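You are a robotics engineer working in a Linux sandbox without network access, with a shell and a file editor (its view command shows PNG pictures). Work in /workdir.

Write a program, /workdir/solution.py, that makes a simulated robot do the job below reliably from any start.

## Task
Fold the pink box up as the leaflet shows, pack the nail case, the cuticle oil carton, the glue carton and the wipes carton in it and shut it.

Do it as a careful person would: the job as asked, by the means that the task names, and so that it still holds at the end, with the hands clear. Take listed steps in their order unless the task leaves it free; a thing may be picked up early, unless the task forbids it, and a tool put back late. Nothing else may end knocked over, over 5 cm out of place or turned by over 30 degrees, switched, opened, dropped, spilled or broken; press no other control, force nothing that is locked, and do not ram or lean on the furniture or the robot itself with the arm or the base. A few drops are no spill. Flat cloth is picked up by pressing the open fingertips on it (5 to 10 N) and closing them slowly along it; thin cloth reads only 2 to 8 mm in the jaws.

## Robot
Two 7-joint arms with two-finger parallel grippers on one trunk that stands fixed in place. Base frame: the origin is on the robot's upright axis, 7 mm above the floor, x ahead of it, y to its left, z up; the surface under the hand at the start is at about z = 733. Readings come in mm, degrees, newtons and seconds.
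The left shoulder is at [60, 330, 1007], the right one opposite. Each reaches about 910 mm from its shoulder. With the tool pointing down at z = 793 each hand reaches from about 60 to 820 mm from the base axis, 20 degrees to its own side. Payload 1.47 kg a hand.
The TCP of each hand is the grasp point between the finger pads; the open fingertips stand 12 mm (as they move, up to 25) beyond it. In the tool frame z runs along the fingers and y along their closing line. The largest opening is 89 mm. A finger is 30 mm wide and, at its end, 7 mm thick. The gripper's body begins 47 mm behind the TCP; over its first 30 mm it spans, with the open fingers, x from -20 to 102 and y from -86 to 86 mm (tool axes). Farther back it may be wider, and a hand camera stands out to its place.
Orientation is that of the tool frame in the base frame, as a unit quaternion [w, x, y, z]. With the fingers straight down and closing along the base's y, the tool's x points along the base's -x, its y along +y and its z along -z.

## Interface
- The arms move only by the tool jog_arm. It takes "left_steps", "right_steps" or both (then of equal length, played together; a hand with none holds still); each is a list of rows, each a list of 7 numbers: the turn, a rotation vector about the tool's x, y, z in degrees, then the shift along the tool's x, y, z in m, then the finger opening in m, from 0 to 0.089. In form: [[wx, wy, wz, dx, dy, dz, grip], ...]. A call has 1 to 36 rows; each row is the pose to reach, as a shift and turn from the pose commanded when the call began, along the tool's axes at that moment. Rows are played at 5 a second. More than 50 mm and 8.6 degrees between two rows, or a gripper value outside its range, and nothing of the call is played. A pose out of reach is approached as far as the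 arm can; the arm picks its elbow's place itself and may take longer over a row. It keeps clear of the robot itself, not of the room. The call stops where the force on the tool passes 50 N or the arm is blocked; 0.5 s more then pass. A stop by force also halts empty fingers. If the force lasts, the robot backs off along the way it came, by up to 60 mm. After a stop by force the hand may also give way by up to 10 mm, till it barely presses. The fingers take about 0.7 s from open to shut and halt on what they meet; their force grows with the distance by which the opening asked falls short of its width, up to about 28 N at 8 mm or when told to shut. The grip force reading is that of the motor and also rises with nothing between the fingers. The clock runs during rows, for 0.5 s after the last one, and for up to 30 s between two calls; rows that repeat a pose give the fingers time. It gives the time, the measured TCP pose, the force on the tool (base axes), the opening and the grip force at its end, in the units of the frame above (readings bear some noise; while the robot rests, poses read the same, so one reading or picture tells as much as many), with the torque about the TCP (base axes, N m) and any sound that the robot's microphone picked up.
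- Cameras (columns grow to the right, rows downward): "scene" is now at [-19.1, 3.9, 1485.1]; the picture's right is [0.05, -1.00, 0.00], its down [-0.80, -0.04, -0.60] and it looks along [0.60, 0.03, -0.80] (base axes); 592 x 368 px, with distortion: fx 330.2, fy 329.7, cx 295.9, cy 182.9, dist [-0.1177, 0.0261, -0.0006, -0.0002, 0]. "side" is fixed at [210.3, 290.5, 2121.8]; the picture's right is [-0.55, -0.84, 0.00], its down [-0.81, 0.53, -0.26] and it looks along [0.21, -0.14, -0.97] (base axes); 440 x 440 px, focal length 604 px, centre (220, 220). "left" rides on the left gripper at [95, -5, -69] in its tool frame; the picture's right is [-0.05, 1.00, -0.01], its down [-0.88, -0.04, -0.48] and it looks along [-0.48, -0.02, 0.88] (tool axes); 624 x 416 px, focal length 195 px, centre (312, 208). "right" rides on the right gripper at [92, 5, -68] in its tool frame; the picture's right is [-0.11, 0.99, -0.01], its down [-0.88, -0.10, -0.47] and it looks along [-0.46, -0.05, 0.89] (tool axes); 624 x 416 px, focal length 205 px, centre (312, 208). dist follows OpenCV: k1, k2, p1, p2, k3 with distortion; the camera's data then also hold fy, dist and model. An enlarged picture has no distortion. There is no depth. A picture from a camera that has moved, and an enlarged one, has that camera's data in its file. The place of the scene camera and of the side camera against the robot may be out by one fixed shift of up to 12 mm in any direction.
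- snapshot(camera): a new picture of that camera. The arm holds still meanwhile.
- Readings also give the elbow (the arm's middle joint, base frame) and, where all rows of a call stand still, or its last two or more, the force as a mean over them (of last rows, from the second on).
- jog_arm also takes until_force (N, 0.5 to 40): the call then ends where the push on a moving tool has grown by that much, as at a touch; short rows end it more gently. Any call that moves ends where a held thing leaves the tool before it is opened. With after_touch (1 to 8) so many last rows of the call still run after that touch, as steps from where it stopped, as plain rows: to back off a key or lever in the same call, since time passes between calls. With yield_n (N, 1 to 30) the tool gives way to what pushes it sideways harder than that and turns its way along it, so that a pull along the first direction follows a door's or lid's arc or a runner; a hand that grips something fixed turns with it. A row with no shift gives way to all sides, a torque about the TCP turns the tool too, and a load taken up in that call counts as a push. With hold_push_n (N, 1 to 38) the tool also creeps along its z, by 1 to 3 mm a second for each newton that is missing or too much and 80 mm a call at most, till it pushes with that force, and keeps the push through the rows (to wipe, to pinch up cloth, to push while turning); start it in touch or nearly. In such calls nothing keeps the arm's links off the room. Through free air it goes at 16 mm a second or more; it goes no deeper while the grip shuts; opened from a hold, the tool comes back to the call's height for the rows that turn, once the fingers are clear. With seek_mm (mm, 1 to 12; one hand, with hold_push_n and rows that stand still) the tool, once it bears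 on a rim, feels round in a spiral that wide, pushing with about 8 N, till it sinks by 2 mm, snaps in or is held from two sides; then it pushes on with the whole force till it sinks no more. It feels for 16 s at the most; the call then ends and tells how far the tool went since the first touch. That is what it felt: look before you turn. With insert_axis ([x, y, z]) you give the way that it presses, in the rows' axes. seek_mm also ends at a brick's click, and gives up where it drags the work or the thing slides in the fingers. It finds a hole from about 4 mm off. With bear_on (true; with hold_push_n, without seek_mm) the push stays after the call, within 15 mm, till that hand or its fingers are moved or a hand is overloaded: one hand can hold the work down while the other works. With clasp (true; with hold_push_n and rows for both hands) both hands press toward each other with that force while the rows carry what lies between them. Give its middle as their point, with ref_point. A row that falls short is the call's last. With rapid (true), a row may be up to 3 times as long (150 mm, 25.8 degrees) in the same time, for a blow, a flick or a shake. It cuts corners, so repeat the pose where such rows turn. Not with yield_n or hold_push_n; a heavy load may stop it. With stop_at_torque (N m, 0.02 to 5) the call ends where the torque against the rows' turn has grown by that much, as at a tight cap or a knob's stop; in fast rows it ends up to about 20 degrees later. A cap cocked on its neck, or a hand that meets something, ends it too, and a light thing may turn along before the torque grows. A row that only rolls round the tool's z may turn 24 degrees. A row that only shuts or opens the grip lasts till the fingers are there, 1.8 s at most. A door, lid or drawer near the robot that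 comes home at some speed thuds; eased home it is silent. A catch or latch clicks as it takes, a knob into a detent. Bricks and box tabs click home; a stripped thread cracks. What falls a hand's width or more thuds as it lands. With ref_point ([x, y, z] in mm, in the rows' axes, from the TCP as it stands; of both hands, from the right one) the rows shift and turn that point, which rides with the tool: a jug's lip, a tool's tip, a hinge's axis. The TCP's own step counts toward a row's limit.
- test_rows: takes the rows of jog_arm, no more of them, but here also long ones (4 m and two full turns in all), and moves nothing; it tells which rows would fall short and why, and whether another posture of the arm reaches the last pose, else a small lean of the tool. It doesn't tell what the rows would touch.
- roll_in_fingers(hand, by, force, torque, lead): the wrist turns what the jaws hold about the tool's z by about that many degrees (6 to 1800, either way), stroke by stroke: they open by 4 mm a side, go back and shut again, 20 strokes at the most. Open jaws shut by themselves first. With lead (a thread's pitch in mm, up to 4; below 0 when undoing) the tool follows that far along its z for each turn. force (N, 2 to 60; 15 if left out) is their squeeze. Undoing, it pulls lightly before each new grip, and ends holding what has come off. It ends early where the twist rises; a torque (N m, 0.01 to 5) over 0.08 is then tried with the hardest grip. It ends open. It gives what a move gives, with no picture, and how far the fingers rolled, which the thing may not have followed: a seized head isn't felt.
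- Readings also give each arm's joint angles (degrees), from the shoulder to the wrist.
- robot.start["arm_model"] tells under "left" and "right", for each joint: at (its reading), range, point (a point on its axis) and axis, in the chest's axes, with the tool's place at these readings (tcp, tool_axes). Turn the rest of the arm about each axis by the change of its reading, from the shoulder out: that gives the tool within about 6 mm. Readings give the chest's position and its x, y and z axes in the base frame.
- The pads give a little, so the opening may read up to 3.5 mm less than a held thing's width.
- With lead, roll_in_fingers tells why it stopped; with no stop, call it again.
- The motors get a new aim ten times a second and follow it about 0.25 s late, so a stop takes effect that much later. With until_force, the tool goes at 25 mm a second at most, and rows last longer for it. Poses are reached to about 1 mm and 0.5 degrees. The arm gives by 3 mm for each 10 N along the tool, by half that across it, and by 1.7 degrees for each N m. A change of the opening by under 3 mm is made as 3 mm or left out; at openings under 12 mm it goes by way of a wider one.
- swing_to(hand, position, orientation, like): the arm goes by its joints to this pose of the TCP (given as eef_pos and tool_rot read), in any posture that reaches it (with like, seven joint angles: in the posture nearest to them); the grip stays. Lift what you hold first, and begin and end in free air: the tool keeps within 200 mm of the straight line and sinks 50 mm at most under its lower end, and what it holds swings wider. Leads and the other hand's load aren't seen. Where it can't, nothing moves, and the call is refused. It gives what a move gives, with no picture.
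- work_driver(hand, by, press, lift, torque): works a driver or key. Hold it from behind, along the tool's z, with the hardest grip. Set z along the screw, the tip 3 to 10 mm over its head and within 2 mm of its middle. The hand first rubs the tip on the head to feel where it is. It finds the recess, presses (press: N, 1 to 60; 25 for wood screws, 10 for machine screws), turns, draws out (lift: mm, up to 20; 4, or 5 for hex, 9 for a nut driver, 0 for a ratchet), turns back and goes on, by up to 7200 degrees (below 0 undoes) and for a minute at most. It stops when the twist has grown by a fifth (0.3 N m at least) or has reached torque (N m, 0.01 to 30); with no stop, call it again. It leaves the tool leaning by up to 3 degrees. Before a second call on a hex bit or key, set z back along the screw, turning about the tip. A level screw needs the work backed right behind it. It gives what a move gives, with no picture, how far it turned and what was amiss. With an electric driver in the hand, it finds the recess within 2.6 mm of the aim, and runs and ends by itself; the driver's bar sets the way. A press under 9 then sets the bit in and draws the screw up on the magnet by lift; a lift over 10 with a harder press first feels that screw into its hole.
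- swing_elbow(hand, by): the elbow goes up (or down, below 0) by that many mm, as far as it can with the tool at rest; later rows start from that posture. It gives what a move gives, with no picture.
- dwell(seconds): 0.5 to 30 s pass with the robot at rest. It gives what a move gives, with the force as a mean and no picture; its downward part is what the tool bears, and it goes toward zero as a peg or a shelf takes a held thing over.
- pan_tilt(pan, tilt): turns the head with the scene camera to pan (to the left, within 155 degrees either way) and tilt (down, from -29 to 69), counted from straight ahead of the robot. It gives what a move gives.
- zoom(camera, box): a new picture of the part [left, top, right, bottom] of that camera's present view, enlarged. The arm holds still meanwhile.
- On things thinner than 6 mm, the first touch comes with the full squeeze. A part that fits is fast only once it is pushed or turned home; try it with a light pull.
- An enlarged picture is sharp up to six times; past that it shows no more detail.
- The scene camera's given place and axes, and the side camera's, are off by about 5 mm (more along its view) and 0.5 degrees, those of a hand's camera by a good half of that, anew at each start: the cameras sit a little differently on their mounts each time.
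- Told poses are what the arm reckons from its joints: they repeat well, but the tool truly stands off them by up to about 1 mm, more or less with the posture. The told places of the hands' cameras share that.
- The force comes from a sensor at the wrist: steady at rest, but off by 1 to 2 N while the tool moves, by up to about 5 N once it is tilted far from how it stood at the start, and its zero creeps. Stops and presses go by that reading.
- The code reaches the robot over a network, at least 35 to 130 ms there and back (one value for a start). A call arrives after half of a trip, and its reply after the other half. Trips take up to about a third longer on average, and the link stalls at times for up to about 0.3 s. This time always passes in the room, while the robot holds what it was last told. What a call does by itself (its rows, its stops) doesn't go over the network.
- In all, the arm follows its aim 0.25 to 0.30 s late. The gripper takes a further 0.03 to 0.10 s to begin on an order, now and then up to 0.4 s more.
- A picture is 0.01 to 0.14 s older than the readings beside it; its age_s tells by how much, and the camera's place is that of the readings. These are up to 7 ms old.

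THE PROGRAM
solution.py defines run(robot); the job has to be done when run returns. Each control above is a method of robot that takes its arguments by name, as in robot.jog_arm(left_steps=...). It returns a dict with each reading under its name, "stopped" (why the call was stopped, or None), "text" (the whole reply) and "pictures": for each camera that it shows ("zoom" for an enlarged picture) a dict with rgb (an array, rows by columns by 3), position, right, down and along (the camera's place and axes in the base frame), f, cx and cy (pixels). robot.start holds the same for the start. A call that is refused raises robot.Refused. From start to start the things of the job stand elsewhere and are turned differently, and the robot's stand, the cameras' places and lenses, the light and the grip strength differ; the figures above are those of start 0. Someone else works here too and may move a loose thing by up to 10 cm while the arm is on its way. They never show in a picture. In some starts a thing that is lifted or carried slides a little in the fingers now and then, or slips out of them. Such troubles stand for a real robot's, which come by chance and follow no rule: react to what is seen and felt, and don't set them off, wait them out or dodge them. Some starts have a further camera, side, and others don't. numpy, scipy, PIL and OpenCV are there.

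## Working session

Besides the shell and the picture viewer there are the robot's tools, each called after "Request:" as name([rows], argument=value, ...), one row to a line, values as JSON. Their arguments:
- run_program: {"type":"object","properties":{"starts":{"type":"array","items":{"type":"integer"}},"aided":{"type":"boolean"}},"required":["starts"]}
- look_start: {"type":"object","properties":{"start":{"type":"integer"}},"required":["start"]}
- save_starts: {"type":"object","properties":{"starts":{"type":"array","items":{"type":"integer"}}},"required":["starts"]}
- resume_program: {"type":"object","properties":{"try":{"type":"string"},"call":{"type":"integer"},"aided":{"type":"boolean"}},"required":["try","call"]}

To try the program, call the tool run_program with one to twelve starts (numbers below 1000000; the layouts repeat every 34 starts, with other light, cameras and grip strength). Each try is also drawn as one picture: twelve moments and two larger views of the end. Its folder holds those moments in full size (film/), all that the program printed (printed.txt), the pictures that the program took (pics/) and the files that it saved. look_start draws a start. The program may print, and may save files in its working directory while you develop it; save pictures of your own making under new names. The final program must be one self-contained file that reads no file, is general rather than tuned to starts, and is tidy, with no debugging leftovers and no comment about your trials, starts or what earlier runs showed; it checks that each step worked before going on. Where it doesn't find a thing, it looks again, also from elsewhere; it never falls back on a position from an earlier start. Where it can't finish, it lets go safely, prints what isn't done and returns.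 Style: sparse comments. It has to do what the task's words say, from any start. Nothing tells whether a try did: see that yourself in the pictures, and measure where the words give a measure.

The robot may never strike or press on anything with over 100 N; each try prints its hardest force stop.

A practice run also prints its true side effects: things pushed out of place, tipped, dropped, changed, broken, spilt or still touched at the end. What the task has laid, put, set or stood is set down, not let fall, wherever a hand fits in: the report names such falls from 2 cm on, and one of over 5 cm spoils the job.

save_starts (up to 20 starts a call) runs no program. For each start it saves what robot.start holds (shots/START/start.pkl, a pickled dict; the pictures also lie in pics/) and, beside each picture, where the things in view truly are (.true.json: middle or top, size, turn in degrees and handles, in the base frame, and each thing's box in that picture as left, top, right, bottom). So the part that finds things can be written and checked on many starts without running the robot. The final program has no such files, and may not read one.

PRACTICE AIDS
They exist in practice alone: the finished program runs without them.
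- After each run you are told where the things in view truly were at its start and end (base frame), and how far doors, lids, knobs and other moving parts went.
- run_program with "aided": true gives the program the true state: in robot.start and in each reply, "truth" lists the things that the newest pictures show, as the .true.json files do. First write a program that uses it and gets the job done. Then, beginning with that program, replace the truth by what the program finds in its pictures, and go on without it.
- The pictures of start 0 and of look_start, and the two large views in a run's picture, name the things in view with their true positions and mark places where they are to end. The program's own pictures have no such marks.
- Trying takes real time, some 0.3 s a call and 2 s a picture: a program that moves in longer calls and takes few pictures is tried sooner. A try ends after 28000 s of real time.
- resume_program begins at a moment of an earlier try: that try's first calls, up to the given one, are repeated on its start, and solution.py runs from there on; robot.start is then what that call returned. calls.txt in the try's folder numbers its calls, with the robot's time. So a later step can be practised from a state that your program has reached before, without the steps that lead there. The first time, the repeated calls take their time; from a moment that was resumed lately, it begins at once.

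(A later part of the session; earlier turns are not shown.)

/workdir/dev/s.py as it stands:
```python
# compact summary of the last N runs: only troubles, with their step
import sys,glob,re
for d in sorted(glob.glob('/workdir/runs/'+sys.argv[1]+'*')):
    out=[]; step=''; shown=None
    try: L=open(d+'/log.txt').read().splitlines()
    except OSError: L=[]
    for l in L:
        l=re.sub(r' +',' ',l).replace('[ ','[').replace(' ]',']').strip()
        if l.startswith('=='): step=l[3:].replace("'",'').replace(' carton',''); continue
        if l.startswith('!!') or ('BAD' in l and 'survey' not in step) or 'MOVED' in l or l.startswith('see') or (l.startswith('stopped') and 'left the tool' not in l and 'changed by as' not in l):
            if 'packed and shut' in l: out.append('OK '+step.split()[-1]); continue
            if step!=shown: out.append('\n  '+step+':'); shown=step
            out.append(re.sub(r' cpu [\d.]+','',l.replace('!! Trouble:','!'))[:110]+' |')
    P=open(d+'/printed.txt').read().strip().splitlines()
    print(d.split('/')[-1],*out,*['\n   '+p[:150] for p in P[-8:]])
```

Request:
run_program(starts=[77,90,40,42,44,46,49,51,52,54,57,60], aided=true)

```text
start 77: the program ran to its end; ended at 674 s after 451 calls; force stops 0; side effects: none; picture: runs/071_start77/film.png
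truly, at the start (base frame, mm): pink box middle [499.0, 432.0, 734.0], turned 11.0 degrees; nail case middle [644.0, -21.0, 747.0], turned 129.0 degrees; pink box inside top [498.0, 433.0, 736.0], turned 11.0 degrees; cuticle oil carton middle [595.0, 27.0, 748.0], turned -120.0 degrees; glue carton middle [549.0, 68.0, 747.0], turned -134.0 degrees; wipes carton middle [533.0, 129.0, 747.0], turned 179.0 degrees; order tray middle [587.0, 51.0, 738.0], turned 135.0 degrees; pink box front wall middle [520.0, 318.0, 734.0], turned to -0.0 degrees (shut 90.0, open 0.0); pink box left side middle [390.0, 411.0, 734.0], turned to 0.0 degrees (shut 90.0, open 0.0); pink box left front ear middle [412.0, 295.0, 734.0], turned to -0.0 degrees (shut 90.0, open 0.0); pink box wall top middle [526.0, 291.0, 734.0], turned to -0.0 degrees (shut 90.0, open 0.0); pink box inner wall middle [531.0, 264.0, 734.0], turned to 0.0 degrees (shut 90.0, open 0.0); pink box right side middle [607.0, 452.0, 734.0], turned to 0.0 degrees (shut 90.0, open 0.0); pink box right front ear middle [629.0, 337.0, 734.0], turned to -0.0 degrees (shut 90.0, open 0.0); pink box back wall middle [477.0, 545.0, 734.0], turned to -0.0 degrees (shut 90.0, open 0.0); pink box left back ear middle [369.0, 524.0, 734.0], turned to 0.0 degrees (shut 90.0, open 0.0)
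truly, at the end (base frame, mm): pink box middle [427.0, 299.0, 734.0], turned 10.0 degrees; nail case middle [387.0, 326.0, 746.0], turned -170.0 degrees; pink box inside top [427.0, 301.0, 736.0], turned 10.0 degrees; cuticle oil carton middle [411.0, 256.0, 747.0], turned -169.0 degrees; glue carton middle [451.0, 350.0, 745.0], turned -169.0 degrees; wipes carton middle [463.0, 304.0, 746.0], turned -170.0 degrees; pink box right lid wing middle [508.0, 317.0, 765.0], turned to 88.3 degrees (shut 90.0, open 0.0); pink box lid middle [426.0, 306.0, 784.0], turned to 91.6 degrees (shut 90.0, open 0.0); pink box right side middle [513.0, 315.0, 759.0], turned to 89.4 degrees (shut 90.0, open 0.0); pink box wall top middle [443.0, 212.0, 783.0], turned to 86.2 degrees (shut 90.0, open 0.0); pink box right front ear middle [500.0, 222.0, 759.0], turned to 89.6 degrees (shut 90.0, open 0.0); pink box lid flap middle [442.0, 220.0, 766.0], turned to 86.5 degrees (shut 90.0, open 0.0); pink box back wall middle [411.0, 390.0, 759.0], turned to 87.3 degrees (shut 90.0, open 0.0); pink box inner wall middle [443.0, 215.0, 759.0], turned to 94.3 degrees (shut 90.0, open 0.0); pink box front wall middle [444.0, 209.0, 759.0], turned to 89.5 degrees (shut 90.0, open 0.0); pink box left lid wing middle [347.0, 288.0, 765.0], turned to 92.1 degrees (shut 90.0, open 0.0)
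truly, parts that move: pink box front wall turns from 90 (shut) to 0 (open) degrees: -0 at the start, -0.2 to 90.5 on the way, 89.5 at the end; pink box left side turns from 90 (shut) to 0 (open) degrees: 0 at the start, 0 to 149.2 on the way, 89.1 at the end; pink box left front ear turns from 90 (shut) to 0 (open) degrees: -0 at the start, -39.5 to 158.9 on the way, 89.6 at the end; pink box wall top turns from 90 (shut) to 0 (open) degrees: -0 at the start, -0.1 to 92.2 on the way, 86.2 at the end; pink box inner wall turns from 90 (shut) to 0 (open) degrees: 0 at the start, 0 to 109.6 on the way, 94.3 at the end; pink box right side turns from 90 (shut) to 0 (open) degrees: 0 at the start, 0 to 151 on the way, 89.4 at the end; pink box right front ear turns from 90 (shut) to 0 (open) degrees: -0 at the start, -45 to 160 on the way, 89.6 at the end; pink box back wall turns from 90 (shut) to 0 (open) degrees: -0 at the start, -0 to 89.4 on the way, 87.3 at the end

start 90: the program ran to its end; ended at 715 s after 457 calls; force stops 0; side effects: none; picture: runs/071_start90/film.png
truly, at the start (base frame, mm): pink box middle [513.0, 364.0, 740.0], turned -17.0 degrees; nail case middle [617.0, -36.0, 751.0], turned -26.0 degrees; pink box inside top [514.0, 366.0, 741.0], turned -17.0 degrees; cuticle oil carton middle [572.0, 9.0, 755.0], turned 73.0 degrees; glue carton middle [520.0, 44.0, 752.0], turned -147.0 degrees; wipes carton middle [447.0, 68.0, 751.0], turned -124.0 degrees; pink box left front ear middle [374.0, 283.0, 740.0], turned to -0.0 degrees (shut 90.0, open 0.0); pink box front wall middle [480.0, 253.0, 740.0], turned to -0.0 degrees (shut 90.0, open 0.0); pink box wall top middle [472.0, 227.0, 740.0], turned to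 -0.0 degrees (shut 90.0, open 0.0); pink box left side middle [407.0, 396.0, 740.0], turned to 0.0 degrees (shut 90.0, open 0.0); pink box inner wall middle [465.0, 201.0, 740.0], turned to 0.0 degrees (shut 90.0, open 0.0); order tray middle [545.0, 22.0, 743.0], turned 151.0 degrees; pink box right front ear middle [586.0, 220.0, 740.0], turned to -0.0 degrees (shut 90.0, open 0.0); pink box left back ear middle [440.0, 506.0, 740.0], turned to 0.0 degrees (shut 90.0, open 0.0); pink box right side middle [619.0, 333.0, 740.0], turned to 0.0 degrees (shut 90.0, open 0.0); pink box back wall middle [546.0, 475.0, 740.0], turned to -0.0 degrees (shut 90.0, open 0.0)
truly, at the end (base frame, mm): pink box middle [444.0, 274.0, 740.0], turned 3.0 degrees; nail case middle [409.0, 305.0, 750.0], turned 2.0 degrees; pink box inside top [444.0, 276.0, 741.0], turned 3.0 degrees; cuticle oil carton middle [421.0, 232.0, 754.0], turned 3.0 degrees; glue carton middle [476.0, 321.0, 751.0], turned -177.0 degrees; wipes carton middle [482.0, 274.0, 750.0], turned 3.0 degrees; pink box lid middle [444.0, 281.0, 790.0], turned to 91.1 degrees (shut 90.0, open 0.0); pink box right lid wing middle [526.0, 281.0, 772.0], turned to 90.2 degrees (shut 90.0, open 0.0); pink box right side middle [531.0, 278.0, 764.0], turned to 89.0 degrees (shut 90.0, open 0.0); pink box right back ear middle [500.0, 365.0, 764.0], turned to 89.4 degrees (shut 90.0, open 0.0); pink box back wall middle [440.0, 367.0, 764.0], turned to 87.2 degrees (shut 90.0, open 0.0); pink box wall top middle [448.0, 186.0, 789.0], turned to 82.2 degrees (shut 90.0, open 0.0); pink box right front ear middle [506.0, 189.0, 765.0], turned to 89.6 degrees (shut 90.0, open 0.0); pink box lid flap middle [448.0, 194.0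, 773.0], turned to 87.0 degrees (shut 90.0, open 0.0); pink box inner wall middle [448.0, 189.0, 765.0], turned to 98.2 degrees (shut 90.0, open 0.0); pink box left back ear middle [380.0, 360.0, 764.0], turned to 89.4 degrees (shut 90.0, open 0.0)
truly, parts that move: pink box left front ear turns from 90 (shut) to 0 (open) degrees: -0 at the start, -43.7 to 158.9 on the way, 89.6 at the end; pink box front wall turns from 90 (shut) to 0 (open) degrees: -0 at the start, -0.4 to 90.5 on the way, 89.5 at the end; pink box wall top turns from 90 (shut) to 0 (open) degrees: -0 at the start, -0.1 to 92.3 on the way, 82.2 at the end; pink box left side turns from 90 (shut) to 0 (open) degrees: 0 at the start, 0 to 150.4 on the way, 89.6 at the end; pink box inner wall turns from 90 (shut) to 0 (open) degrees: 0 at the start, 0 to 109.2 on the way, 98.2 at the end; pink box right front ear turns from 90 (shut) to 0 (open) degrees: -0 at the start, -35.5 to 159.8 on the way, 89.6 at the end; pink box left back ear turns from 90 (shut) to 0 (open) degrees: 0 at the start, -43.7 to 160.6 on the way, 89.4 at the end; pink box right side turns from 90 (shut) to 0 (open) degrees: 0 at the start, 0 to 148.5 on the way, 89 at the end

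start 40: the program ran to its end; ended at 599 s after 387 calls; force stops 0; side effects: none; picture: runs/071_start40/film.png
truly, at the start (base frame, mm): pink box middle [469.0, 17.0, 739.0], turned -8.0 degrees; nail case middle [533.0, -372.0, 751.0], turned -93.0 degrees; pink box inside top [469.0, 19.0, 741.0], turned -8.0 degrees; cuticle oil carton middle [674.0, -423.0, 755.0], turned -76.0 degrees; glue carton middle [619.0, -372.0, 751.0], turned 71.0 degrees; wipes carton middle [722.0, -440.0, 751.0], turned -80.0 degrees; pink box right side middle [579.0, 2.0, 739.0], turned to 0.0 degrees (shut 90.0, open 0.0); pink box front wall middle [453.0, -98.0, 739.0], turned to -0.0 degrees (shut 90.0, open 0.0); pink box right front ear middle [563.0, -114.0, 739.0], turned to -0.0 degrees (shut 90.0, open 0.0); pink box wall top middle [450.0, -125.0, 739.0], turned to -0.0 degrees (shut 90.0, open 0.0); pink box back wall middle [484.0, 132.0, 739.0], turned to -0.0 degrees (shut 90.0, open 0.0); pink box right back ear middle [594.0, 116.0, 739.0], turned to 0.0 degrees (shut 90.0, open 0.0); pink box left side middle [359.0, 32.0, 739.0], turned to -0.0 degrees (shut 90.0, open 0.0); pink box inner wall middle [446.0, -152.0, 739.0], turned to 0.0 degrees (shut 90.0, open 0.0); pink box left front ear middle [344.0, -85.0, 739.0], turned to -0.0 degrees (shut 90.0, open 0.0); box leaflet middle [791.0, -1.0, 870.0], turned -112.0 degrees
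truly, at the end (base frame, mm): pink box middle [471.0, 20.0, 739.0], turned -8.0 degrees; nail case middle [441.0, 58.0, 750.0], turned -8.0 degrees; pink box inside top [471.0, 21.0, 741.0], turned -8.0 degrees; cuticle oil carton middle [438.0, -21.0, 753.0], turned -8.0 degrees; glue carton middle [512.0, 59.0, 750.0], turned -8.0 degrees; wipes carton middle [506.0, 13.0, 750.0], turned -8.0 degrees; pink box wall top middle [458.0, -68.0, 788.0], turned to 83.6 degrees (shut 90.0, open 0.0); pink box right front ear middle [515.0, -76.0, 763.0], turned to 89.6 degrees (shut 90.0, open 0.0); pink box lid flap middle [460.0, -60.0, 771.0], turned to 87.3 degrees (shut 90.0, open 0.0); pink box front wall middle [458.0, -71.0, 763.0], turned to 89.5 degrees (shut 90.0, open 0.0); pink box inner wall middle [459.0, -64.0, 764.0], turned to 96.2 degrees (shut 90.0, open 0.0); pink box right lid wing middle [552.0, 12.0, 770.0], turned to 90.7 degrees (shut 90.0, open 0.0); pink box lid middle [472.0, 27.0, 789.0], turned to 91.4 degrees (shut 90.0, open 0.0); pink box right side middle [557.0, 7.0, 763.0], turned to 89.7 degrees (shut 90.0, open 0.0); pink box left front ear middle [402.0, -60.0, 763.0], turned to 89.6 degrees (shut 90.0, open 0.0); box leaflet middle [791.0, -1.0, 870.0], turned -112.0 degrees
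truly, parts that move: pink box right side turns from 90 (shut) to 0 (open) degrees: 0 at the start, 0 to 151.5 on the way, 89.7 at the end; pink box front wall turns from 90 (shut) to 0 (open) degrees: -0 at the start, -0.5 to 90.5 on the way, 89.5 at the end; pink box right front ear turns from 90 (shut) to 0 (open) degrees: -0 at the start, -47.1 to 161 on the way, 89.6 at the end; pink box wall top turns from 90 (shut) to 0 (open) degrees: -0 at the start, -0 to 95.1 on the way, 83.6 at the end; pink box back wall turns from 90 (shut) to 0 (open) degrees: -0 at the start, -0 to 89.3 on the way, 87.2 at the end; pink box right back ear turns from 90 (shut) to 0 (open) degrees: 0 at the start, -47 to 159.6 on the way, 89.4 at the end; pink box left side turns from 90 (shut) to 0 (open) degrees: -0 at the start, -0 to 150.6 on the way, 89.7 at the end; pink box inner wall turns from 90 (shut) to 0 (open) degrees: 0 at the start, 0 to 109 on the way, 96.2 at the end

start 42: the program ran to its end; ended at 605 s after 387 calls; force stops 0; side effects: none; picture: runs/071_start42/film.png
truly, at the start (base frame, mm): pink box middle [480.0, 343.0, 741.0], turned 13.0 degrees; nail case middle [459.0, -31.0, 753.0], turned 126.0 degrees; pink box inside top [480.0, 345.0, 743.0], turned 13.0 degrees; cuticle oil carton middle [525.0, -78.0, 757.0], turned 40.0 degrees; glue carton middle [555.0, -124.0, 754.0], turned 57.0 degrees; wipes carton middle [610.0, -128.0, 752.0], turned -133.0 degrees; pink box left front ear middle [399.0, 204.0, 741.0], turned to -0.0 degrees (shut 90.0, open 0.0); pink box left side middle [372.0, 318.0, 741.0], turned to 0.0 degrees (shut 90.0, open 0.0); order tray middle [528.0, -90.0, 744.0], turned -37.0 degrees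; pink box front wall middle [506.0, 230.0, 741.0], turned to -0.0 degrees (shut 90.0, open 0.0); pink box wall top middle [512.0, 204.0, 741.0], turned to -0.0 degrees (shut 90.0, open 0.0); pink box inner wall middle [519.0, 177.0, 741.0], turned to 0.0 degrees (shut 90.0, open 0.0); pink box left back ear middle [347.0, 430.0, 741.0], turned to 0.0 degrees (shut 90.0, open 0.0); pink box right front ear middle [614.0, 254.0, 741.0], turned to -0.0 degrees (shut 90.0, open 0.0); pink box back wall middle [454.0, 456.0, 741.0], turned to -0.0 degrees (shut 90.0, open 0.0); pink box right side middle [588.0, 368.0, 741.0], turned to 0.0 degrees (shut 90.0, open 0.0)
truly, at the end (base frame, mm): pink box middle [406.0, 200.0, 741.0], turned 12.0 degrees; nail case middle [365.0, 225.0, 752.0], turned -168.0 degrees; pink box inside top [405.0, 202.0, 743.0], turned 12.0 degrees; cuticle oil carton middle [390.0, 155.0, 756.0], turned 13.0 degrees; glue carton middle [431.0, 255.0, 753.0], turned 12.0 degrees; wipes carton middle [444.0, 206.0, 751.0], turned -168.0 degrees; pink box right lid wing middle [485.0, 221.0, 771.0], turned to 88.5 degrees (shut 90.0, open 0.0); pink box right back ear middle [445.0, 299.0, 765.0], turned to 89.4 degrees (shut 90.0, open 0.0); pink box right side middle [490.0, 218.0, 765.0], turned to 89.8 degrees (shut 90.0, open 0.0); pink box lid middle [404.0, 207.0, 789.0], turned to 92.6 degrees (shut 90.0, open 0.0); box leaflet middle [818.0, 328.0, 872.0], turned -79.0 degrees; order tray middle [528.0, -90.0, 744.0], turned -38.0 degrees; pink box back wall middle [386.0, 291.0, 765.0], turned to 87.3 degrees (shut 90.0, open 0.0); pink box right front ear middle [480.0, 126.0, 765.0], turned to 89.6 degrees (shut 90.0, open 0.0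); pink box wall top middle [424.0, 114.0, 789.0], turned to 90.6 degrees (shut 90.0, open 0.0); pink box left back ear middle [329.0, 274.0, 765.0], turned to 89.4 degrees (shut 90.0, open 0.0)
truly, parts that move: pink box left front ear turns from 90 (shut) to 0 (open) degrees: -0 at the start, -44.1 to 160.6 on the way, 89.6 at the end; pink box left side turns from 90 (shut) to 0 (open) degrees: 0 at the start, 0 to 150.5 on the way, 89.6 at the end; pink box front wall turns from 90 (shut) to 0 (open) degrees: -0 at the start, -0.1 to 90.6 on the way, 89.5 at the end; pink box wall top turns from 90 (shut) to 0 (open) degrees: -0 at the start, -0.1 to 96.6 on the way, 90.6 at the end; pink box inner wall turns from 90 (shut) to 0 (open) degrees: 0 at the start, 0 to 109.2 on the way, 89.9 at the end; pink box left back ear turns from 90 (shut) to 0 (open) degrees: 0 at the start, -44 to 159.5 on the way, 89.4 at the end; pink box right front ear turns from 90 (shut) to 0 (open) degrees: -0 at the start, -48.4 to 160.4 on the way, 89.6 at the end; pink box back wall turns from 90 (shut) to 0 (open) degrees: -0 at the start, -0 to 89 on the way, 87.3 at the end

start 44: the program ran to its end; ended at 624 s after 398 calls; force stops 0; side effects: none; picture: runs/071_start44/film.png
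truly, at the start (base frame, mm): pink box middle [560.0, 289.0, 737.0], turned -4.0 degrees; nail case middle [608.0, -92.0, 750.0], turned 28.0 degrees; pink box inside top [560.0, 291.0, 739.0], turned -4.0 degrees; cuticle oil carton middle [531.0, -94.0, 751.0], turned -94.0 degrees; glue carton middle [478.0, -80.0, 750.0], turned -99.0 degrees; wipes carton middle [417.0, -82.0, 749.0], turned 156.0 degrees; pink box left front ear middle [440.0, 181.0, 737.0], turned to -0.0 degrees (shut 90.0, open 0.0); pink box left side middle [449.0, 298.0, 737.0], turned to 0.0 degrees (shut 90.0, open 0.0); pink box front wall middle [551.0, 174.0, 737.0], turned to -0.0 degrees (shut 90.0, open 0.0); pink box wall top middle [549.0, 146.0, 737.0], turned to -0.0 degrees (shut 90.0, open 0.0); order tray middle [516.0, -78.0, 740.0], turned -177.0 degrees; pink box inner wall middle [546.0, 120.0, 737.0], turned to 0.0 degrees (shut 90.0, open 0.0); pink box left back ear middle [459.0, 413.0, 737.0], turned to 0.0 degrees (shut 90.0, open 0.0); pink box back wall middle [569.0, 405.0, 737.0], turned to -0.0 degrees (shut 90.0, open 0.0); pink box right front ear middle [661.0, 163.0, 737.0], turned to -0.0 degrees (shut 90.0, open 0.0); pink box right side middle [670.0, 281.0, 737.0], turned to 0.0 degrees (shut 90.0, open 0.0)
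truly, at the end (base frame, mm): pink box middle [458.0, 157.0, 737.0], turned 0.0 degrees; nail case middle [423.0, 191.0, 748.0], turned -179.0 degrees; pink box inside top [458.0, 159.0, 739.0], turned 0.0 degrees; cuticle oil carton middle [435.0, 116.0, 750.0], turned -180.0 degrees; glue carton middle [493.0, 202.0, 749.0], turned -179.0 degrees; wipes carton middle [496.0, 156.0, 748.0], turned -180.0 degrees; pink box right back ear middle [518.0, 246.0, 762.0], turned to 89.4 degrees (shut 90.0, open 0.0); pink box back wall middle [458.0, 250.0, 761.0], turned to 87.3 degrees (shut 90.0, open 0.0); pink box lid middle [458.0, 164.0, 786.0], turned to 91.9 degrees (shut 90.0, open 0.0); pink box right lid wing middle [539.0, 161.0, 768.0], turned to 92.4 degrees (shut 90.0, open 0.0); order tray middle [516.0, -78.0, 740.0], turned -177.0 degrees; box leaflet middle [824.0, 300.0, 868.0], turned -87.0 degrees; pink box right side middle [545.0, 158.0, 761.0], turned to 89.1 degrees (shut 90.0, open 0.0); pink box left back ear middle [398.0, 245.0, 761.0], turned to 89.4 degrees (shut 90.0, open 0.0); pink box wall top middle [458.0, 69.0, 785.0], turned to 87.2 degrees (shut 90.0, open 0.0); pink box left lid wing middle [377.0, 161.0, 768.0], turned to 92.2 degrees (shut 90.0, open 0.0)
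truly, parts that move: pink box left front ear turns from 90 (shut) to 0 (open) degrees: -0 at the start, -48.3 to 159.9 on the way, 89.6 at the end; pink box left side turns from 90 (shut) to 0 (open) degrees: 0 at the start, 0 to 151.6 on the way, 90 at the end; pink box front wall turns from 90 (shut) to 0 (open) degrees: -0 at the start, -0.1 to 90.5 on the way, 89.4 at the end; pink box wall top turns from 90 (shut) to 0 (open) degrees: -0 at the start, -0.1 to 96.7 on the way, 87.2 at the end; pink box inner wall turns from 90 (shut) to 0 (open) degrees: 0 at the start, 0 to 109.1 on the way, 92.6 at the end; pink box left back ear turns from 90 (shut) to 0 (open) degrees: 0 at the start, -48.2 to 160.9 on the way, 89.4 at the end; pink box back wall turns from 90 (shut) to 0 (open) degrees: -0 at the start, -0 to 89.7 on the way, 87.3 at the end; pink box right front ear turns from 90 (shut) to 0 (open) degrees: -0 at the start, -36.3 to 159.6 on the way, 89.6 at the end

start 46: the program ran to its end; ended at 675 s after 420 calls; force stops 0; side effects: none; picture: runs/071_start46/film.png
truly, at the start (base frame, mm): pink box middle [612.0, 276.0, 751.0], turned -8.0 degrees; nail case middle [632.0, -54.0, 763.0], turned 32.0 degrees; pink box inside top [612.0, 277.0, 753.0], turned -8.0 degrees; cuticle oil carton middle [580.0, -82.0, 766.0], turned -63.0 degrees; glue carton middle [530.0, -126.0, 763.0], turned -90.0 degrees; wipes carton middle [482.0, -165.0, 763.0], turned -55.0 degrees; order tray middle [554.0, -92.0, 755.0], turned -147.0 degrees; pink box left front ear middle [486.0, 175.0, 751.0], turned to -0.0 degrees (shut 90.0, open 0.0); pink box left side middle [502.0, 291.0, 751.0], turned to 0.0 degrees (shut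 90.0, open 0.0); pink box front wall middle [596.0, 161.0, 751.0], turned to -0.0 degrees (shut 90.0, open 0.0); pink box wall top middle [592.0, 134.0, 751.0], turned to -0.0 degrees (shut 90.0, open 0.0); pink box inner wall middle [588.0, 107.0, 751.0], turned to 0.0 degrees (shut 90.0, open 0.0); pink box left back ear middle [519.0, 405.0, 751.0], turned to 0.0 degrees (shut 90.0, open 0.0); pink box back wall middle [628.0, 390.0, 751.0], turned to -0.0 degrees (shut 90.0, open 0.0)
truly, at the end (base frame, mm): pink box middle [487.0, 172.0, 751.0], turned -3.0 degrees; nail case middle [452.0, 204.0, 762.0], turned 177.0 degrees; pink box inside top [487.0, 174.0, 753.0], turned -3.0 degrees; cuticle oil carton middle [460.0, 130.0, 764.0], turned -4.0 degrees; glue carton middle [524.0, 215.0, 762.0], turned 177.0 degrees; wipes carton middle [523.0, 166.0, 762.0], turned -4.0 degrees; pink box right back ear middle [552.0, 257.0, 775.0], turned to 89.4 degrees (shut 90.0, open 0.0); pink box back wall middle [492.0, 265.0, 775.0], turned to 87.4 degrees (shut 90.0, open 0.0); pink box lid middle [487.0, 179.0, 799.0], turned to 92.6 degrees (shut 90.0, open 0.0); pink box left back ear middle [433.0, 264.0, 775.0], turned to 89.4 degrees (shut 90.0, open 0.0); pink box right lid wing middle [568.0, 171.0, 781.0], turned to 93.1 degrees (shut 90.0, open 0.0); order tray middle [559.0, -88.0, 755.0], turned -147.0 degrees; pink box right side middle [573.0, 167.0, 775.0], turned to 89.8 degrees (shut 90.0, open 0.0); pink box left lid wing middle [406.0, 181.0, 781.0], turned to 91.7 degrees (shut 90.0, open 0.0); pink box left side middle [401.0, 177.0, 775.0], turned to 90.2 degrees (shut 90.0, open 0.0); pink box wall top middle [481.0, 84.0, 799.0], turned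 to 90.3 degrees (shut 90.0, open 0.0)
truly, parts that move: pink box left front ear turns from 90 (shut) to 0 (open) degrees: -0 at the start, -48.3 to 160.4 on the way, 89.6 at the end; pink box left side turns from 90 (shut) to 0 (open) degrees: 0 at the start, 0 to 151.6 on the way, 90.2 at the end; pink box front wall turns from 90 (shut) to 0 (open) degrees: -0 at the start, -0.3 to 90.6 on the way, 89.5 at the end; pink box wall top turns from 90 (shut) to 0 (open) degrees: -0 at the start, -0 to 97 on the way, 90.3 at the end; pink box inner wall turns from 90 (shut) to 0 (open) degrees: 0 at the start, 0 to 108.6 on the way, 90.2 at the end; pink box left back ear turns from 90 (shut) to 0 (open) degrees: 0 at the start, -48.3 to 161.1 on the way, 89.4 at the end; pink box back wall turns from 90 (shut) to 0 (open) degrees: -0 at the start, -0 to 89.6 on the way, 87.4 at the end; pink box right side turns from 90 (shut) to 0 (open) degrees: 0 at the start, 0 to 151.8 on the way, 89.8 at the end

start 49: the program ran to its end; ended at 629 s after 407 calls; force stops 0; side effects: none; picture: runs/071_start49/film.png
truly, at the start (base frame, mm): pink box middle [530.0, 107.0, 732.0], turned 23.0 degrees; nail case middle [500.0, -338.0, 744.0], turned 141.0 degrees; pink box inside top [530.0, 109.0, 734.0], turned 23.0 degrees; cuticle oil carton middle [447.0, -219.0, 747.0], turned 11.0 degrees; glue carton middle [494.0, -265.0, 745.0], turned -173.0 degrees; wipes carton middle [444.0, -151.0, 744.0], turned 166.0 degrees; pink box left side middle [429.0, 64.0, 732.0], turned to 0.0 degrees (shut 90.0, open 0.0); pink box left front ear middle [475.0, -44.0, 732.0], turned to -0.0 degrees (shut 90.0, open 0.0); pink box front wall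 middle [576.0, 1.0, 732.0], turned to -0.0 degrees (shut 90.0, open 0.0); pink box left back ear middle [383.0, 170.0, 732.0], turned to 0.0 degrees (shut 90.0, open 0.0); pink box wall top middle [587.0, -24.0, 732.0], turned to -0.0 degrees (shut 90.0, open 0.0); pink box back wall middle [485.0, 214.0, 732.0], turned to -0.0 degrees (shut 90.0, open 0.0); order tray middle [477.0, -252.0, 735.0], turned 99.0 degrees; pink box inner wall middle [597.0, -49.0, 732.0], turned to 0.0 degrees (shut 90.0, open 0.0); pink box right side middle [632.0, 151.0, 732.0], turned to -0.0 degrees (shut 90.0, open 0.0); pink box right front ear middle [678.0, 43.0, 732.0], turned to -0.0 degrees (shut 90.0, open 0.0)
truly, at the end (base frame, mm): pink box middle [518.0, 108.0, 732.0], turned -6.0 degrees; nail case middle [486.0, 142.0, 743.0], turned 175.0 degrees; pink box inside top [518.0, 109.0, 734.0], turned -6.0 degrees; cuticle oil carton middle [492.0, 68.0, 746.0], turned -6.0 degrees; glue carton middle [557.0, 150.0, 744.0], turned 175.0 degrees; wipes carton middle [554.0, 102.0, 743.0], turned 174.0 degrees; pink box back wall middle [527.0, 200.0, 757.0], turned to 87.3 degrees (shut 90.0, open 0.0); pink box wall top middle [509.0, 19.0, 781.0], turned to 81.2 degrees (shut 90.0, open 0.0); pink box left back ear middle [467.0, 202.0, 756.0], turned to 89.4 degrees (shut 90.0, open 0.0); pink box lid middle [519.0, 115.0, 782.0], turned to 91.8 degrees (shut 90.0, open 0.0); order tray middle [477.0, -255.0, 735.0], turned 99.0 degrees; pink box right front ear middle [566.0, 14.0, 757.0], turned to 89.6 degrees (shut 90.0, open 0.0); pink box lid flap middle [510.0, 28.0, 763.0], turned to 87.6 degrees (shut 90.0, open 0.0); pink box front wall middle [509.0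, 16.0, 757.0], turned to 89.5 degrees (shut 90.0, open 0.0); pink box inner wall middle [509.0, 23.0, 758.0], turned to 98.0 degrees (shut 90.0, open 0.0); pink box right lid wing middle [600.0, 103.0, 763.0], turned to 89.2 degrees (shut 90.0, open 0.0)
truly, parts that move: pink box left side turns from 90 (shut) to 0 (open) degrees: 0 at the start, 0 to 150.8 on the way, 89.8 at the end; pink box left front ear turns from 90 (shut) to 0 (open) degrees: -0 at the start, -45 to 159.4 on the way, 89.6 at the end; pink box front wall turns from 90 (shut) to 0 (open) degrees: -0 at the start, -0.4 to 90.5 on the way, 89.5 at the end; pink box left back ear turns from 90 (shut) to 0 (open) degrees: 0 at the start, -45 to 159 on the way, 89.4 at the end; pink box wall top turns from 90 (shut) to 0 (open) degrees: -0 at the start, -0.1 to 96.7 on the way, 81.2 at the end; pink box back wall turns from 90 (shut) to 0 (open) degrees: -0 at the start, -0 to 89.5 on the way, 87.3 at the end; pink box inner wall turns from 90 (shut) to 0 (open) degrees: 0 at the start, 0 to 109.4 on the way, 98 at the end; pink box right side turns from 90 (shut) to 0 (open) degrees: -0 at the start, -0 to 149.9 on the way, 89.1 at the end

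start 51: the program ran to its end; ended at 599 s after 397 calls; force stops 0; side effects: none; picture: runs/071_start51/film.png
truly, at the start (base frame, mm): pink box middle [478.0, 92.0, 738.0], turned -19.0 degrees; nail case middle [781.0, -252.0, 750.0], turned -105.0 degrees; pink box inside top [478.0, 93.0, 740.0], turned -19.0 degrees; cuticle oil carton middle [704.0, -202.0, 752.0], turned -119.0 degrees; glue carton middle [666.0, -156.0, 750.0], turned -116.0 degrees; wipes carton middle [604.0, -158.0, 750.0], turned -120.0 degrees; pink box left side middle [373.0, 127.0, 738.0], turned to 0.0 degrees (shut 90.0, open 0.0); pink box back wall middle [515.0, 201.0, 738.0], turned to -0.0 degrees (shut 90.0, open 0.0); pink box left back ear middle [410.0, 236.0, 738.0], turned to 0.0 degrees (shut 90.0, open 0.0); pink box front wall middle [441.0, -18.0, 738.0], turned to -0.0 degrees (shut 90.0, open 0.0); pink box right side middle [583.0, 56.0, 738.0], turned to 0.0 degrees (shut 90.0, open 0.0); pink box left front ear middle [335.0, 16.0, 738.0], turned to -0.0 degrees (shut 90.0, open 0.0); pink box inner wall middle [423.0, -69.0, 738.0], turned to 0.0 degrees (shut 90.0, open 0.0); pink box wall top middle [432.0, -44.0, 738.0], turned to -0.0 degrees (shut 90.0, open 0.0); pink box right back ear middle [619.0, 166.0, 738.0], turned to 0.0 degrees (shut 90.0, open 0.0); pink box lid middle [550.0, 306.0, 738.0], turned to 0.0 degrees (shut 90.0, open 0.0)
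truly, at the end (base frame, mm): pink box middle [497.0, 143.0, 738.0], turned -10.0 degrees; nail case middle [468.0, 181.0, 749.0], turned -10.0 degrees; cuticle oil carton middle [467.0, 108.0, 751.0], turned 169.0 degrees; glue carton middle [541.0, 182.0, 749.0], turned 169.0 degrees; wipes carton middle [534.0, 136.0, 749.0], turned 170.0 degrees; pink box back wall middle [514.0, 234.0, 762.0], turned to 87.3 degrees (shut 90.0, open 0.0); pink box right back ear middle [572.0, 219.0, 762.0], turned to 89.4 degrees (shut 90.0, open 0.0); pink box lid middle [499.0, 150.0, 787.0], turned to 92.2 degrees (shut 90.0, open 0.0); pink box left back ear middle [454.0, 241.0, 762.0], turned to 89.4 degrees (shut 90.0, open 0.0); pink box right lid wing middle [578.0, 132.0, 768.0], turned to 90.9 degrees (shut 90.0, open 0.0); order tray middle [693.0, -189.0, 741.0], turned 160.0 degrees; pink box wall top middle [482.0, 56.0, 786.0], turned to 84.7 degrees (shut 90.0, open 0.0); box leaflet middle [840.0, 267.0, 869.0], turned -99.0 degrees; pink box right side middle [583.0, 127.0, 762.0], turned to 89.1 degrees (shut 90.0, open 0.0); pink box left lid wing middle [418.0, 161.0, 768.0], turned to 91.7 degrees (shut 90.0, open 0.0); pink box right front ear middle [538.0, 46.0, 763.0], turned to 89.6 degrees (shut 90.0, open 0.0)
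truly, parts that move: pink box left side turns from 90 (shut) to 0 (open) degrees: 0 at the start, 0 to 149.9 on the way, 89.3 at the end; pink box back wall turns from 90 (shut) to 0 (open) degrees: -0 at the start, -0 to 90 on the way, 87.3 at the end; pink box left back ear turns from 90 (shut) to 0 (open) degrees: 0 at the start, -41.8 to 162.7 on the way, 89.4 at the end; pink box front wall turns from 90 (shut) to 0 (open) degrees: -0 at the start, -0.3 to 90.5 on the way, 89.5 at the end; pink box right side turns from 90 (shut) to 0 (open) degrees: 0 at the start, 0 to 150.1 on the way, 89.1 at the end; pink box left front ear turns from 90 (shut) to 0 (open) degrees: -0 at the start, -41.8 to 161.6 on the way, 89.6 at the end; pink box inner wall turns from 90 (shut) to 0 (open) degrees: 0 at the start, 0 to 109.5 on the way, 95.8 at the end; pink box wall top turns from 90 (shut) to 0 (open) degrees: -0 at the start, -0 to 96.6 on the way, 84.7 at the end

start 52: the program ran to its end; ended at 648 s after 401 calls; force stops 0; side effects: none; picture: runs/071_start52/film.png
truly, at the start (base frame, mm): pink box middle [581.0, 257.0, 736.0], turned 21.0 degrees; nail case middle [749.0, -33.0, 746.0], turned 145.0 degrees; pink box inside top [580.0, 259.0, 737.0], turned 21.0 degrees; cuticle oil carton middle [685.0, -26.0, 750.0], turned -100.0 degrees; glue carton middle [631.0, -24.0, 748.0], turned -68.0 degrees; wipes carton middle [562.0, -55.0, 748.0], turned -91.0 degrees; pink box back wall middle [539.0, 365.0, 736.0], turned to -0.0 degrees (shut 90.0, open 0.0); pink box left back ear middle [436.0, 325.0, 736.0], turned to 0.0 degrees (shut 90.0, open 0.0); pink box lid middle [499.0, 468.0, 736.0], turned to 0.0 degrees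 (shut 90.0, open 0.0); pink box left lid wing middle [404.0, 435.0, 736.0], turned to 0.0 degrees (shut 90.0, open 0.0); pink box left side middle [478.0, 217.0, 736.0], turned to 0.0 degrees (shut 90.0, open 0.0); pink box right back ear middle [642.0, 404.0, 736.0], turned to 0.0 degrees (shut 90.0, open 0.0); pink box right lid wing middle [592.0, 508.0, 736.0], turned to 0.0 degrees (shut 90.0, open 0.0); pink box right side middle [684.0, 297.0, 736.0], turned to 0.0 degrees (shut 90.0, open 0.0); pink box lid flap middle [461.0, 567.0, 736.0], turned to 0.0 degrees (shut 90.0, open 0.0); pink box front wall middle [622.0, 149.0, 736.0], turned to -0.0 degrees (shut 90.0, open 0.0)
truly, at the end (base frame, mm): pink box middle [509.0, 161.0, 736.0], turned -5.0 degrees; nail case middle [476.0, 197.0, 746.0], turned 175.0 degrees; pink box inside top [510.0, 162.0, 737.0], turned -5.0 degrees; cuticle oil carton middle [480.0, 122.0, 749.0], turned 175.0 degrees; glue carton middle [549.0, 205.0, 747.0], turned -5.0 degrees; wipes carton middle [546.0, 157.0, 747.0], turned 175.0 degrees; pink box right back ear middle [577.0, 243.0, 760.0], turned to 89.4 degrees (shut 90.0, open 0.0); pink box back wall middle [518.0, 253.0, 760.0], turned to 87.3 degrees (shut 90.0, open 0.0); pink box lid middle [510.0, 168.0, 785.0], turned to 91.6 degrees (shut 90.0, open 0.0); pink box left back ear middle [458.0, 254.0, 760.0], turned to 89.4 degrees (shut 90.0, open 0.0); pink box right lid wing middle [592.0, 157.0, 767.0], turned to 89.3 degrees (shut 90.0, open 0.0); pink box right side middle [596.0, 153.0, 760.0], turned to 89.1 degrees (shut 90.0, open 0.0); pink box left lid wing middle [428.0, 171.0, 767.0], turned to 89.7 degrees (shut 90.0, open 0.0); pink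 box left side middle [423.0, 168.0, 760.0], turned to 89.4 degrees (shut 90.0, open 0.0); order tray middle [660.0, -42.0, 739.0], turned -178.0 degrees; pink box wall top middle [502.0, 72.0, 784.0], turned to 85.0 degrees (shut 90.0, open 0.0)
truly, parts that move: pink box back wall turns from 90 (shut) to 0 (open) degrees: -0 at the start, -0 to 89.5 on the way, 87.3 at the end; pink box left back ear turns from 90 (shut) to 0 (open) degrees: 0 at the start, -42.1 to 159.8 on the way, 89.4 at the end; pink box lid turns from 90 (shut) to 0 (open) degrees: 0 at the start, -1.3 to 91.7 on the way, 91.6 at the end; pink box left lid wing turns from 90 (shut) to 0 (open) degrees: 0 at the start, 0 to 159.2 on the way, 89.7 at the end; pink box left side turns from 90 (shut) to 0 (open) degrees: 0 at the start, 0 to 150 on the way, 89.4 at the end; pink box right back ear turns from 90 (shut) to 0 (open) degrees: 0 at the start, -39.2 to 161.1 on the way, 89.4 at the end; pink box right lid wing turns from 90 (shut) to 0 (open) degrees: 0 at the start, 0 to 164.1 on the way, 89.3 at the end; pink box right side turns from 90 (shut) to 0 (open) degrees: 0 at the start, 0 to 149.5 on the way, 89.1 at the end

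start 54: the program ran to its end; ended at 716 s after 509 calls; force stops 0; side effects: none; picture: runs/071_start54/film.png
truly, at the start (base frame, mm): pink box middle [474.0, 237.0, 746.0], turned 11.0 degrees; nail case middle [525.0, -186.0, 758.0], turned -58.0 degrees; pink box inside top [474.0, 238.0, 747.0], turned 11.0 degrees; cuticle oil carton middle [596.0, -147.0, 760.0], turned -66.0 degrees; glue carton middle [608.0, -86.0, 758.0], turned 166.0 degrees; wipes carton middle [651.0, -43.0, 757.0], turned -36.0 degrees; order tray middle [595.0, -130.0, 749.0], turned 53.0 degrees; pink box left side middle [365.0, 216.0, 746.0], turned to 0.0 degrees (shut 90.0, open 0.0); pink box left front ear middle [387.0, 101.0, 746.0], turned to -0.0 degrees (shut 90.0, open 0.0); pink box front wall middle [495.0, 123.0, 746.0], turned to -0.0 degrees (shut 90.0, open 0.0); pink box inner wall middle [505.0, 69.0, 746.0], turned to 0.0 degrees (shut 90.0, open 0.0); pink box wall top middle [500.0, 96.0, 746.0], turned to -0.0 degrees (shut 90.0, open 0.0); pink box left back ear middle [344.0, 330.0, 746.0], turned to 0.0 degrees (shut 90.0, open 0.0); pink box back wall middle [453.0, 351.0, 746.0], turned to -0.0 degrees (shut 90.0, open 0.0); pink box right side middle [583.0, 257.0, 746.0], turned to 0.0 degrees (shut 90.0, open 0.0); pink box right front ear middle [604.0, 141.0, 746.0], turned to -0.0 degrees (shut 90.0, open 0.0)
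truly, at the end (base frame, mm): pink box middle [477.0, 147.0, 746.0], turned 13.0 degrees; nail case middle [433.0, 169.0, 757.0], turned 13.0 degrees; pink box inside top [477.0, 149.0, 747.0], turned 13.0 degrees; cuticle oil carton middle [465.0, 102.0, 759.0], turned 13.0 degrees; glue carton middle [500.0, 199.0, 757.0], turned -166.0 degrees; wipes carton middle [513.0, 153.0, 756.0], turned 13.0 degrees; pink box back wall middle [456.0, 238.0, 770.0], turned to 87.3 degrees (shut 90.0, open 0.0); order tray middle [595.0, -130.0, 749.0], turned 53.0 degrees; pink box lid middle [476.0, 154.0, 794.0], turned to 92.5 degrees (shut 90.0, open 0.0); pink box right lid wing middle [556.0, 170.0, 775.0], turned to 89.2 degrees (shut 90.0, open 0.0); pink box right side middle [562.0, 168.0, 770.0], turned to 89.2 degrees (shut 90.0, open 0.0); pink box left back ear middle [399.0, 220.0, 770.0], turned to 89.4 degrees (shut 90.0, open 0.0); pink box wall top middle [498.0, 61.0, 794.0], turned to 81.7 degrees (shut 90.0, open 0.0); pink box front wall middle [499.0, 58.0, 770.0], turned to 89.5 degrees (shut 90.0, open 0.0); pink box lid flap middle [496.0, 69.0, 775.0], turned to 86.1 degrees (shut 90.0, open 0.0); pink box inner wall middle [497.0, 65.0, 771.0], turned to 98.3 degrees (shut 90.0, open 0.0)
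truly, parts that move: pink box left side turns from 90 (shut) to 0 (open) degrees: 0 at the start, 0 to 151.8 on the way, 90.5 at the end; pink box left front ear turns from 90 (shut) to 0 (open) degrees: -0 at the start, -49 to 159.1 on the way, 89.6 at the end; pink box front wall turns from 90 (shut) to 0 (open) degrees: -0 at the start, -0.1 to 90.5 on the way, 89.5 at the end; pink box inner wall turns from 90 (shut) to 0 (open) degrees: 0 at the start, 0 to 109.4 on the way, 98.3 at the end; pink box wall top turns from 90 (shut) to 0 (open) degrees: -0 at the start, -0.1 to 97 on the way, 81.7 at the end; pink box left back ear turns from 90 (shut) to 0 (open) degrees: 0 at the start, -48.9 to 159.7 on the way, 89.4 at the end; pink box back wall turns from 90 (shut) to 0 (open) degrees: -0 at the start, -0 to 89.3 on the way, 87.3 at the end; pink box right side turns from 90 (shut) to 0 (open) degrees: 0 at the start, 0 to 150.2 on the way, 89.2 at the end

start 57: the program ran to its end; ended at 606 s after 396 calls; force stops 0; side effects: none; picture: runs/071_start57/film.png
truly, at the start (base frame, mm): pink box middle [449.0, 251.0, 748.0], turned -18.0 degrees; nail case middle [433.0, -52.0, 759.0], turned -6.0 degrees; pink box inside top [449.0, 253.0, 750.0], turned -18.0 degrees; cuticle oil carton middle [580.0, -90.0, 762.0], turned -100.0 degrees; glue carton middle [501.0, -62.0, 761.0], turned 68.0 degrees; wipes carton middle [642.0, -63.0, 760.0], turned -99.0 degrees; pink box front wall middle [413.0, 141.0, 748.0], turned to -0.0 degrees (shut 90.0, open 0.0); pink box left side middle [344.0, 286.0, 748.0], turned to 0.0 degrees (shut 90.0, open 0.0); pink box wall top middle [405.0, 115.0, 748.0], turned to -0.0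 degrees (shut 90.0, open 0.0); pink box left front ear middle [308.0, 174.0, 748.0], turned to -0.0 degrees (shut 90.0, open 0.0); pink box inner wall middle [396.0, 90.0, 748.0], turned to 0.0 degrees (shut 90.0, open 0.0); order tray middle [536.0, -68.0, 751.0], turned -8.0 degrees; pink box right side middle [554.0, 217.0, 748.0], turned to 0.0 degrees (shut 90.0, open 0.0); pink box right front ear middle [518.0, 106.0, 748.0], turned to -0.0 degrees (shut 90.0, open 0.0); pink box back wall middle [485.0, 362.0, 748.0], turned to -0.0 degrees (shut 90.0, open 0.0); pink box left back ear middle [380.0, 395.0, 748.0], turned to 0.0 degrees (shut 90.0, open 0.0)
truly, at the end (base frame, mm): pink box middle [420.0, 189.0, 748.0], turned -10.0 degrees; nail case middle [392.0, 227.0, 759.0], turned -10.0 degrees; pink box inside top [421.0, 190.0, 750.0], turned -10.0 degrees; cuticle oil carton middle [391.0, 152.0, 762.0], turned 170.0 degrees; glue carton middle [465.0, 227.0, 760.0], turned -10.0 degrees; wipes carton middle [458.0, 180.0, 759.0], turned 170.0 degrees; pink box right back ear middle [494.0, 266.0, 772.0], turned to 89.4 degrees (shut 90.0, open 0.0); pink box back wall middle [436.0, 280.0, 772.0], turned to 87.2 degrees (shut 90.0, open 0.0); pink box lid middle [422.0, 196.0, 798.0], turned to 91.3 degrees (shut 90.0, open 0.0); pink box right lid wing middle [502.0, 178.0, 780.0], turned to 89.8 degrees (shut 90.0, open 0.0); pink box right side middle [506.0, 174.0, 772.0], turned to 89.6 degrees (shut 90.0, open 0.0); order tray middle [536.0, -68.0, 751.0], turned -8.0 degrees; box leaflet middle [814.0, 250.0, 879.0], turned -80.0 degrees; pink box left back ear middle [377.0, 286.0, 772.0], turned to 89.4 degrees (shut 90.0, open 0.0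); pink box left lid wing middle [339.0, 207.0, 780.0], turned to 87.9 degrees (shut 90.0, open 0.0); pink box wall top middle [405.0, 102.0, 796.0], turned to 86.1 degrees (shut 90.0, open 0.0)
truly, parts that move: pink box front wall turns from 90 (shut) to 0 (open) degrees: -0 at the start, -0.3 to 90.5 on the way, 89.5 at the end; pink box left side turns from 90 (shut) to 0 (open) degrees: 0 at the start, 0 to 150.3 on the way, 89.7 at the end; pink box wall top turns from 90 (shut) to 0 (open) degrees: -0 at the start, -0.1 to 97.3 on the way, 86.1 at the end; pink box left front ear turns from 90 (shut) to 0 (open) degrees: -0 at the start, -43.4 to 161.1 on the way, 89.6 at the end; pink box inner wall turns from 90 (shut) to 0 (open) degrees: 0 at the start, 0 to 109.6 on the way, 94.4 at the end; pink box right side turns from 90 (shut) to 0 (open) degrees: 0 at the start, 0 to 151.3 on the way, 89.6 at the end; pink box right front ear turns from 90 (shut) to 0 (open) degrees: -0 at the start, -46.3 to 160 on the way, 89.6 at the end; pink box back wall turns from 90 (shut) to 0 (open) degrees: -0 at the start, -0 to 89.4 on the way, 87.2 at the end

start 60: the program ran to its end; ended at 615 s after 396 calls; force stops 0; side effects: none; picture: runs/071_start60/film.png
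truly, at the start (base frame, mm): pink box middle [503.0, 307.0, 745.0], turned -4.0 degrees; nail case middle [435.0, -120.0, 757.0], turned 70.0 degrees; pink box inside top [503.0, 309.0, 747.0], turned -4.0 degrees; cuticle oil carton middle [506.0, -81.0, 760.0], turned -61.0 degrees; glue carton middle [563.0, -64.0, 758.0], turned 82.0 degrees; wipes carton middle [633.0, -83.0, 757.0], turned -168.0 degrees; pink box left side middle [392.0, 314.0, 745.0], turned to 0.0 degrees (shut 90.0, open 0.0); order tray middle [523.0, -86.0, 748.0], turned 11.0 degrees; pink box left front ear middle [385.0, 197.0, 745.0], turned to -0.0 degrees (shut 90.0, open 0.0); pink box left back ear middle [400.0, 429.0, 745.0], turned to 0.0 degrees (shut 90.0, open 0.0); pink box front wall middle [495.0, 191.0, 745.0], turned to -0.0 degrees (shut 90.0, open 0.0); pink box back wall middle [510.0, 422.0, 745.0], turned to -0.0 degrees (shut 90.0, open 0.0); pink box wall top middle [494.0, 164.0, 745.0], turned to -0.0 degrees (shut 90.0, open 0.0); pink box inner wall middle [492.0, 137.0, 745.0], turned to 0.0 degrees (shut 90.0, open 0.0); pink box right side middle [613.0, 300.0, 745.0], turned to 0.0 degrees (shut 90.0, open 0.0); pink box right front ear middle [605.0, 183.0, 745.0], turned to -0.0 degrees (shut 90.0, open 0.0)
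truly, at the end (base frame, mm): pink box middle [438.0, 178.0, 745.0], turned -5.0 degrees; nail case middle [405.0, 214.0, 756.0], turned 175.0 degrees; pink box inside top [438.0, 179.0, 747.0], turned -5.0 degrees; cuticle oil carton middle [411.0, 139.0, 759.0], turned 176.0 degrees; glue carton middle [476.0, 221.0, 757.0], turned -5.0 degrees; wipes carton middle [475.0, 173.0, 756.0], turned 175.0 degrees; pink box right back ear middle [504.0, 261.0, 770.0], turned to 89.4 degrees (shut 90.0, open 0.0); pink box back wall middle [445.0, 270.0, 770.0], turned to 87.3 degrees (shut 90.0, open 0.0); pink box lid middle [438.0, 185.0, 795.0], turned to 91.7 degrees (shut 90.0, open 0.0); pink box right lid wing middle [520.0, 175.0, 776.0], turned to 88.2 degrees (shut 90.0, open 0.0); box leaflet middle [811.0, 342.0, 877.0], turned -81.0 degrees; order tray middle [523.0, -86.0, 749.0], turned 11.0 degrees; pink box right side middle [524.0, 171.0, 770.0], turned to 89.9 degrees (shut 90.0, open 0.0); pink box left back ear middle [385.0, 270.0, 769.0], turned to 89.4 degrees (shut 90.0, open 0.0); pink box left lid wing middle [357.0, 188.0, 776.0], turned to 91.9 degrees (shut 90.0, open 0.0); pink box wall top middle [431.0, 89.0, 794.0], turned to 87.6 degrees (shut 90.0, open 0.0)
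truly, parts that move: pink box left side turns from 90 (shut) to 0 (open) degrees: 0 at the start, 0 to 151.4 on the way, 90 at the end; pink box left front ear turns from 90 (shut) to 0 (open) degrees: -0 at the start, -47.7 to 159.3 on the way, 89.6 at the end; pink box left back ear turns from 90 (shut) to 0 (open) degrees: 0 at the start, -47.6 to 160.3 on the way, 89.4 at the end; pink box front wall turns from 90 (shut) to 0 (open) degrees: -0 at the start, -0.1 to 90.5 on the way, 89.5 at the end; pink box back wall turns from 90 (shut) to 0 (open) degrees: -0 at the start, -0 to 89.7 on the way, 87.3 at the end; pink box wall top turns from 90 (shut) to 0 (open) degrees: -0 at the start, -0.1 to 96.8 on the way, 87.6 at the end; pink box inner wall turns from 90 (shut) to 0 (open) degrees: 0 at the start, 0 to 108.8 on the way, 92.9 at the end; pink box right side turns from 90 (shut) to 0 (open) degrees: 0 at the start, 0 to 151.8 on the way, 89.9 at the end
```

```bash
cd /workdir && python3 dev/s.py 071
```

```text
071_start40 OK t593
071_start42 OK t599
071_start44 OK t613
071_start46 
  shut #361 t561 482 150 -5: ! the lid jams | OK t669
071_start49 OK t623
071_start51 OK t594
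071_start52 OK t643
071_start54 
  pack[nail case] #270 t459: ! the item slipped out of the fingers | see#302 nail [-9.9 -0.4 -0.1 -19.4 -1.4] | see#315 nail [140.4 -4.7 -66.8 -17. -14.6] | ! the nail case is not where it was expected | see#347 nail [139.2 -3.9 -67. -16.5 -14.8] | ! the nail case is not where it was expected | see#379 nail [127. 54.8 87.1 -14.1 -18.4] | ! the nail case is not where it was expected | OK t710
071_start57 OK t600
071_start60 OK t604
071_start77 
  roll_over #171 t278: ! the right arm fell short | 
  pack[glue] #342 t541: ! the glue carton is not between the fingers | OK t667
071_start90 
  roll_over #161 t275: ! the right arm fell short | 
  pack[nail case] #304 t522: ! a finger met something above the nail case | OK t708
```

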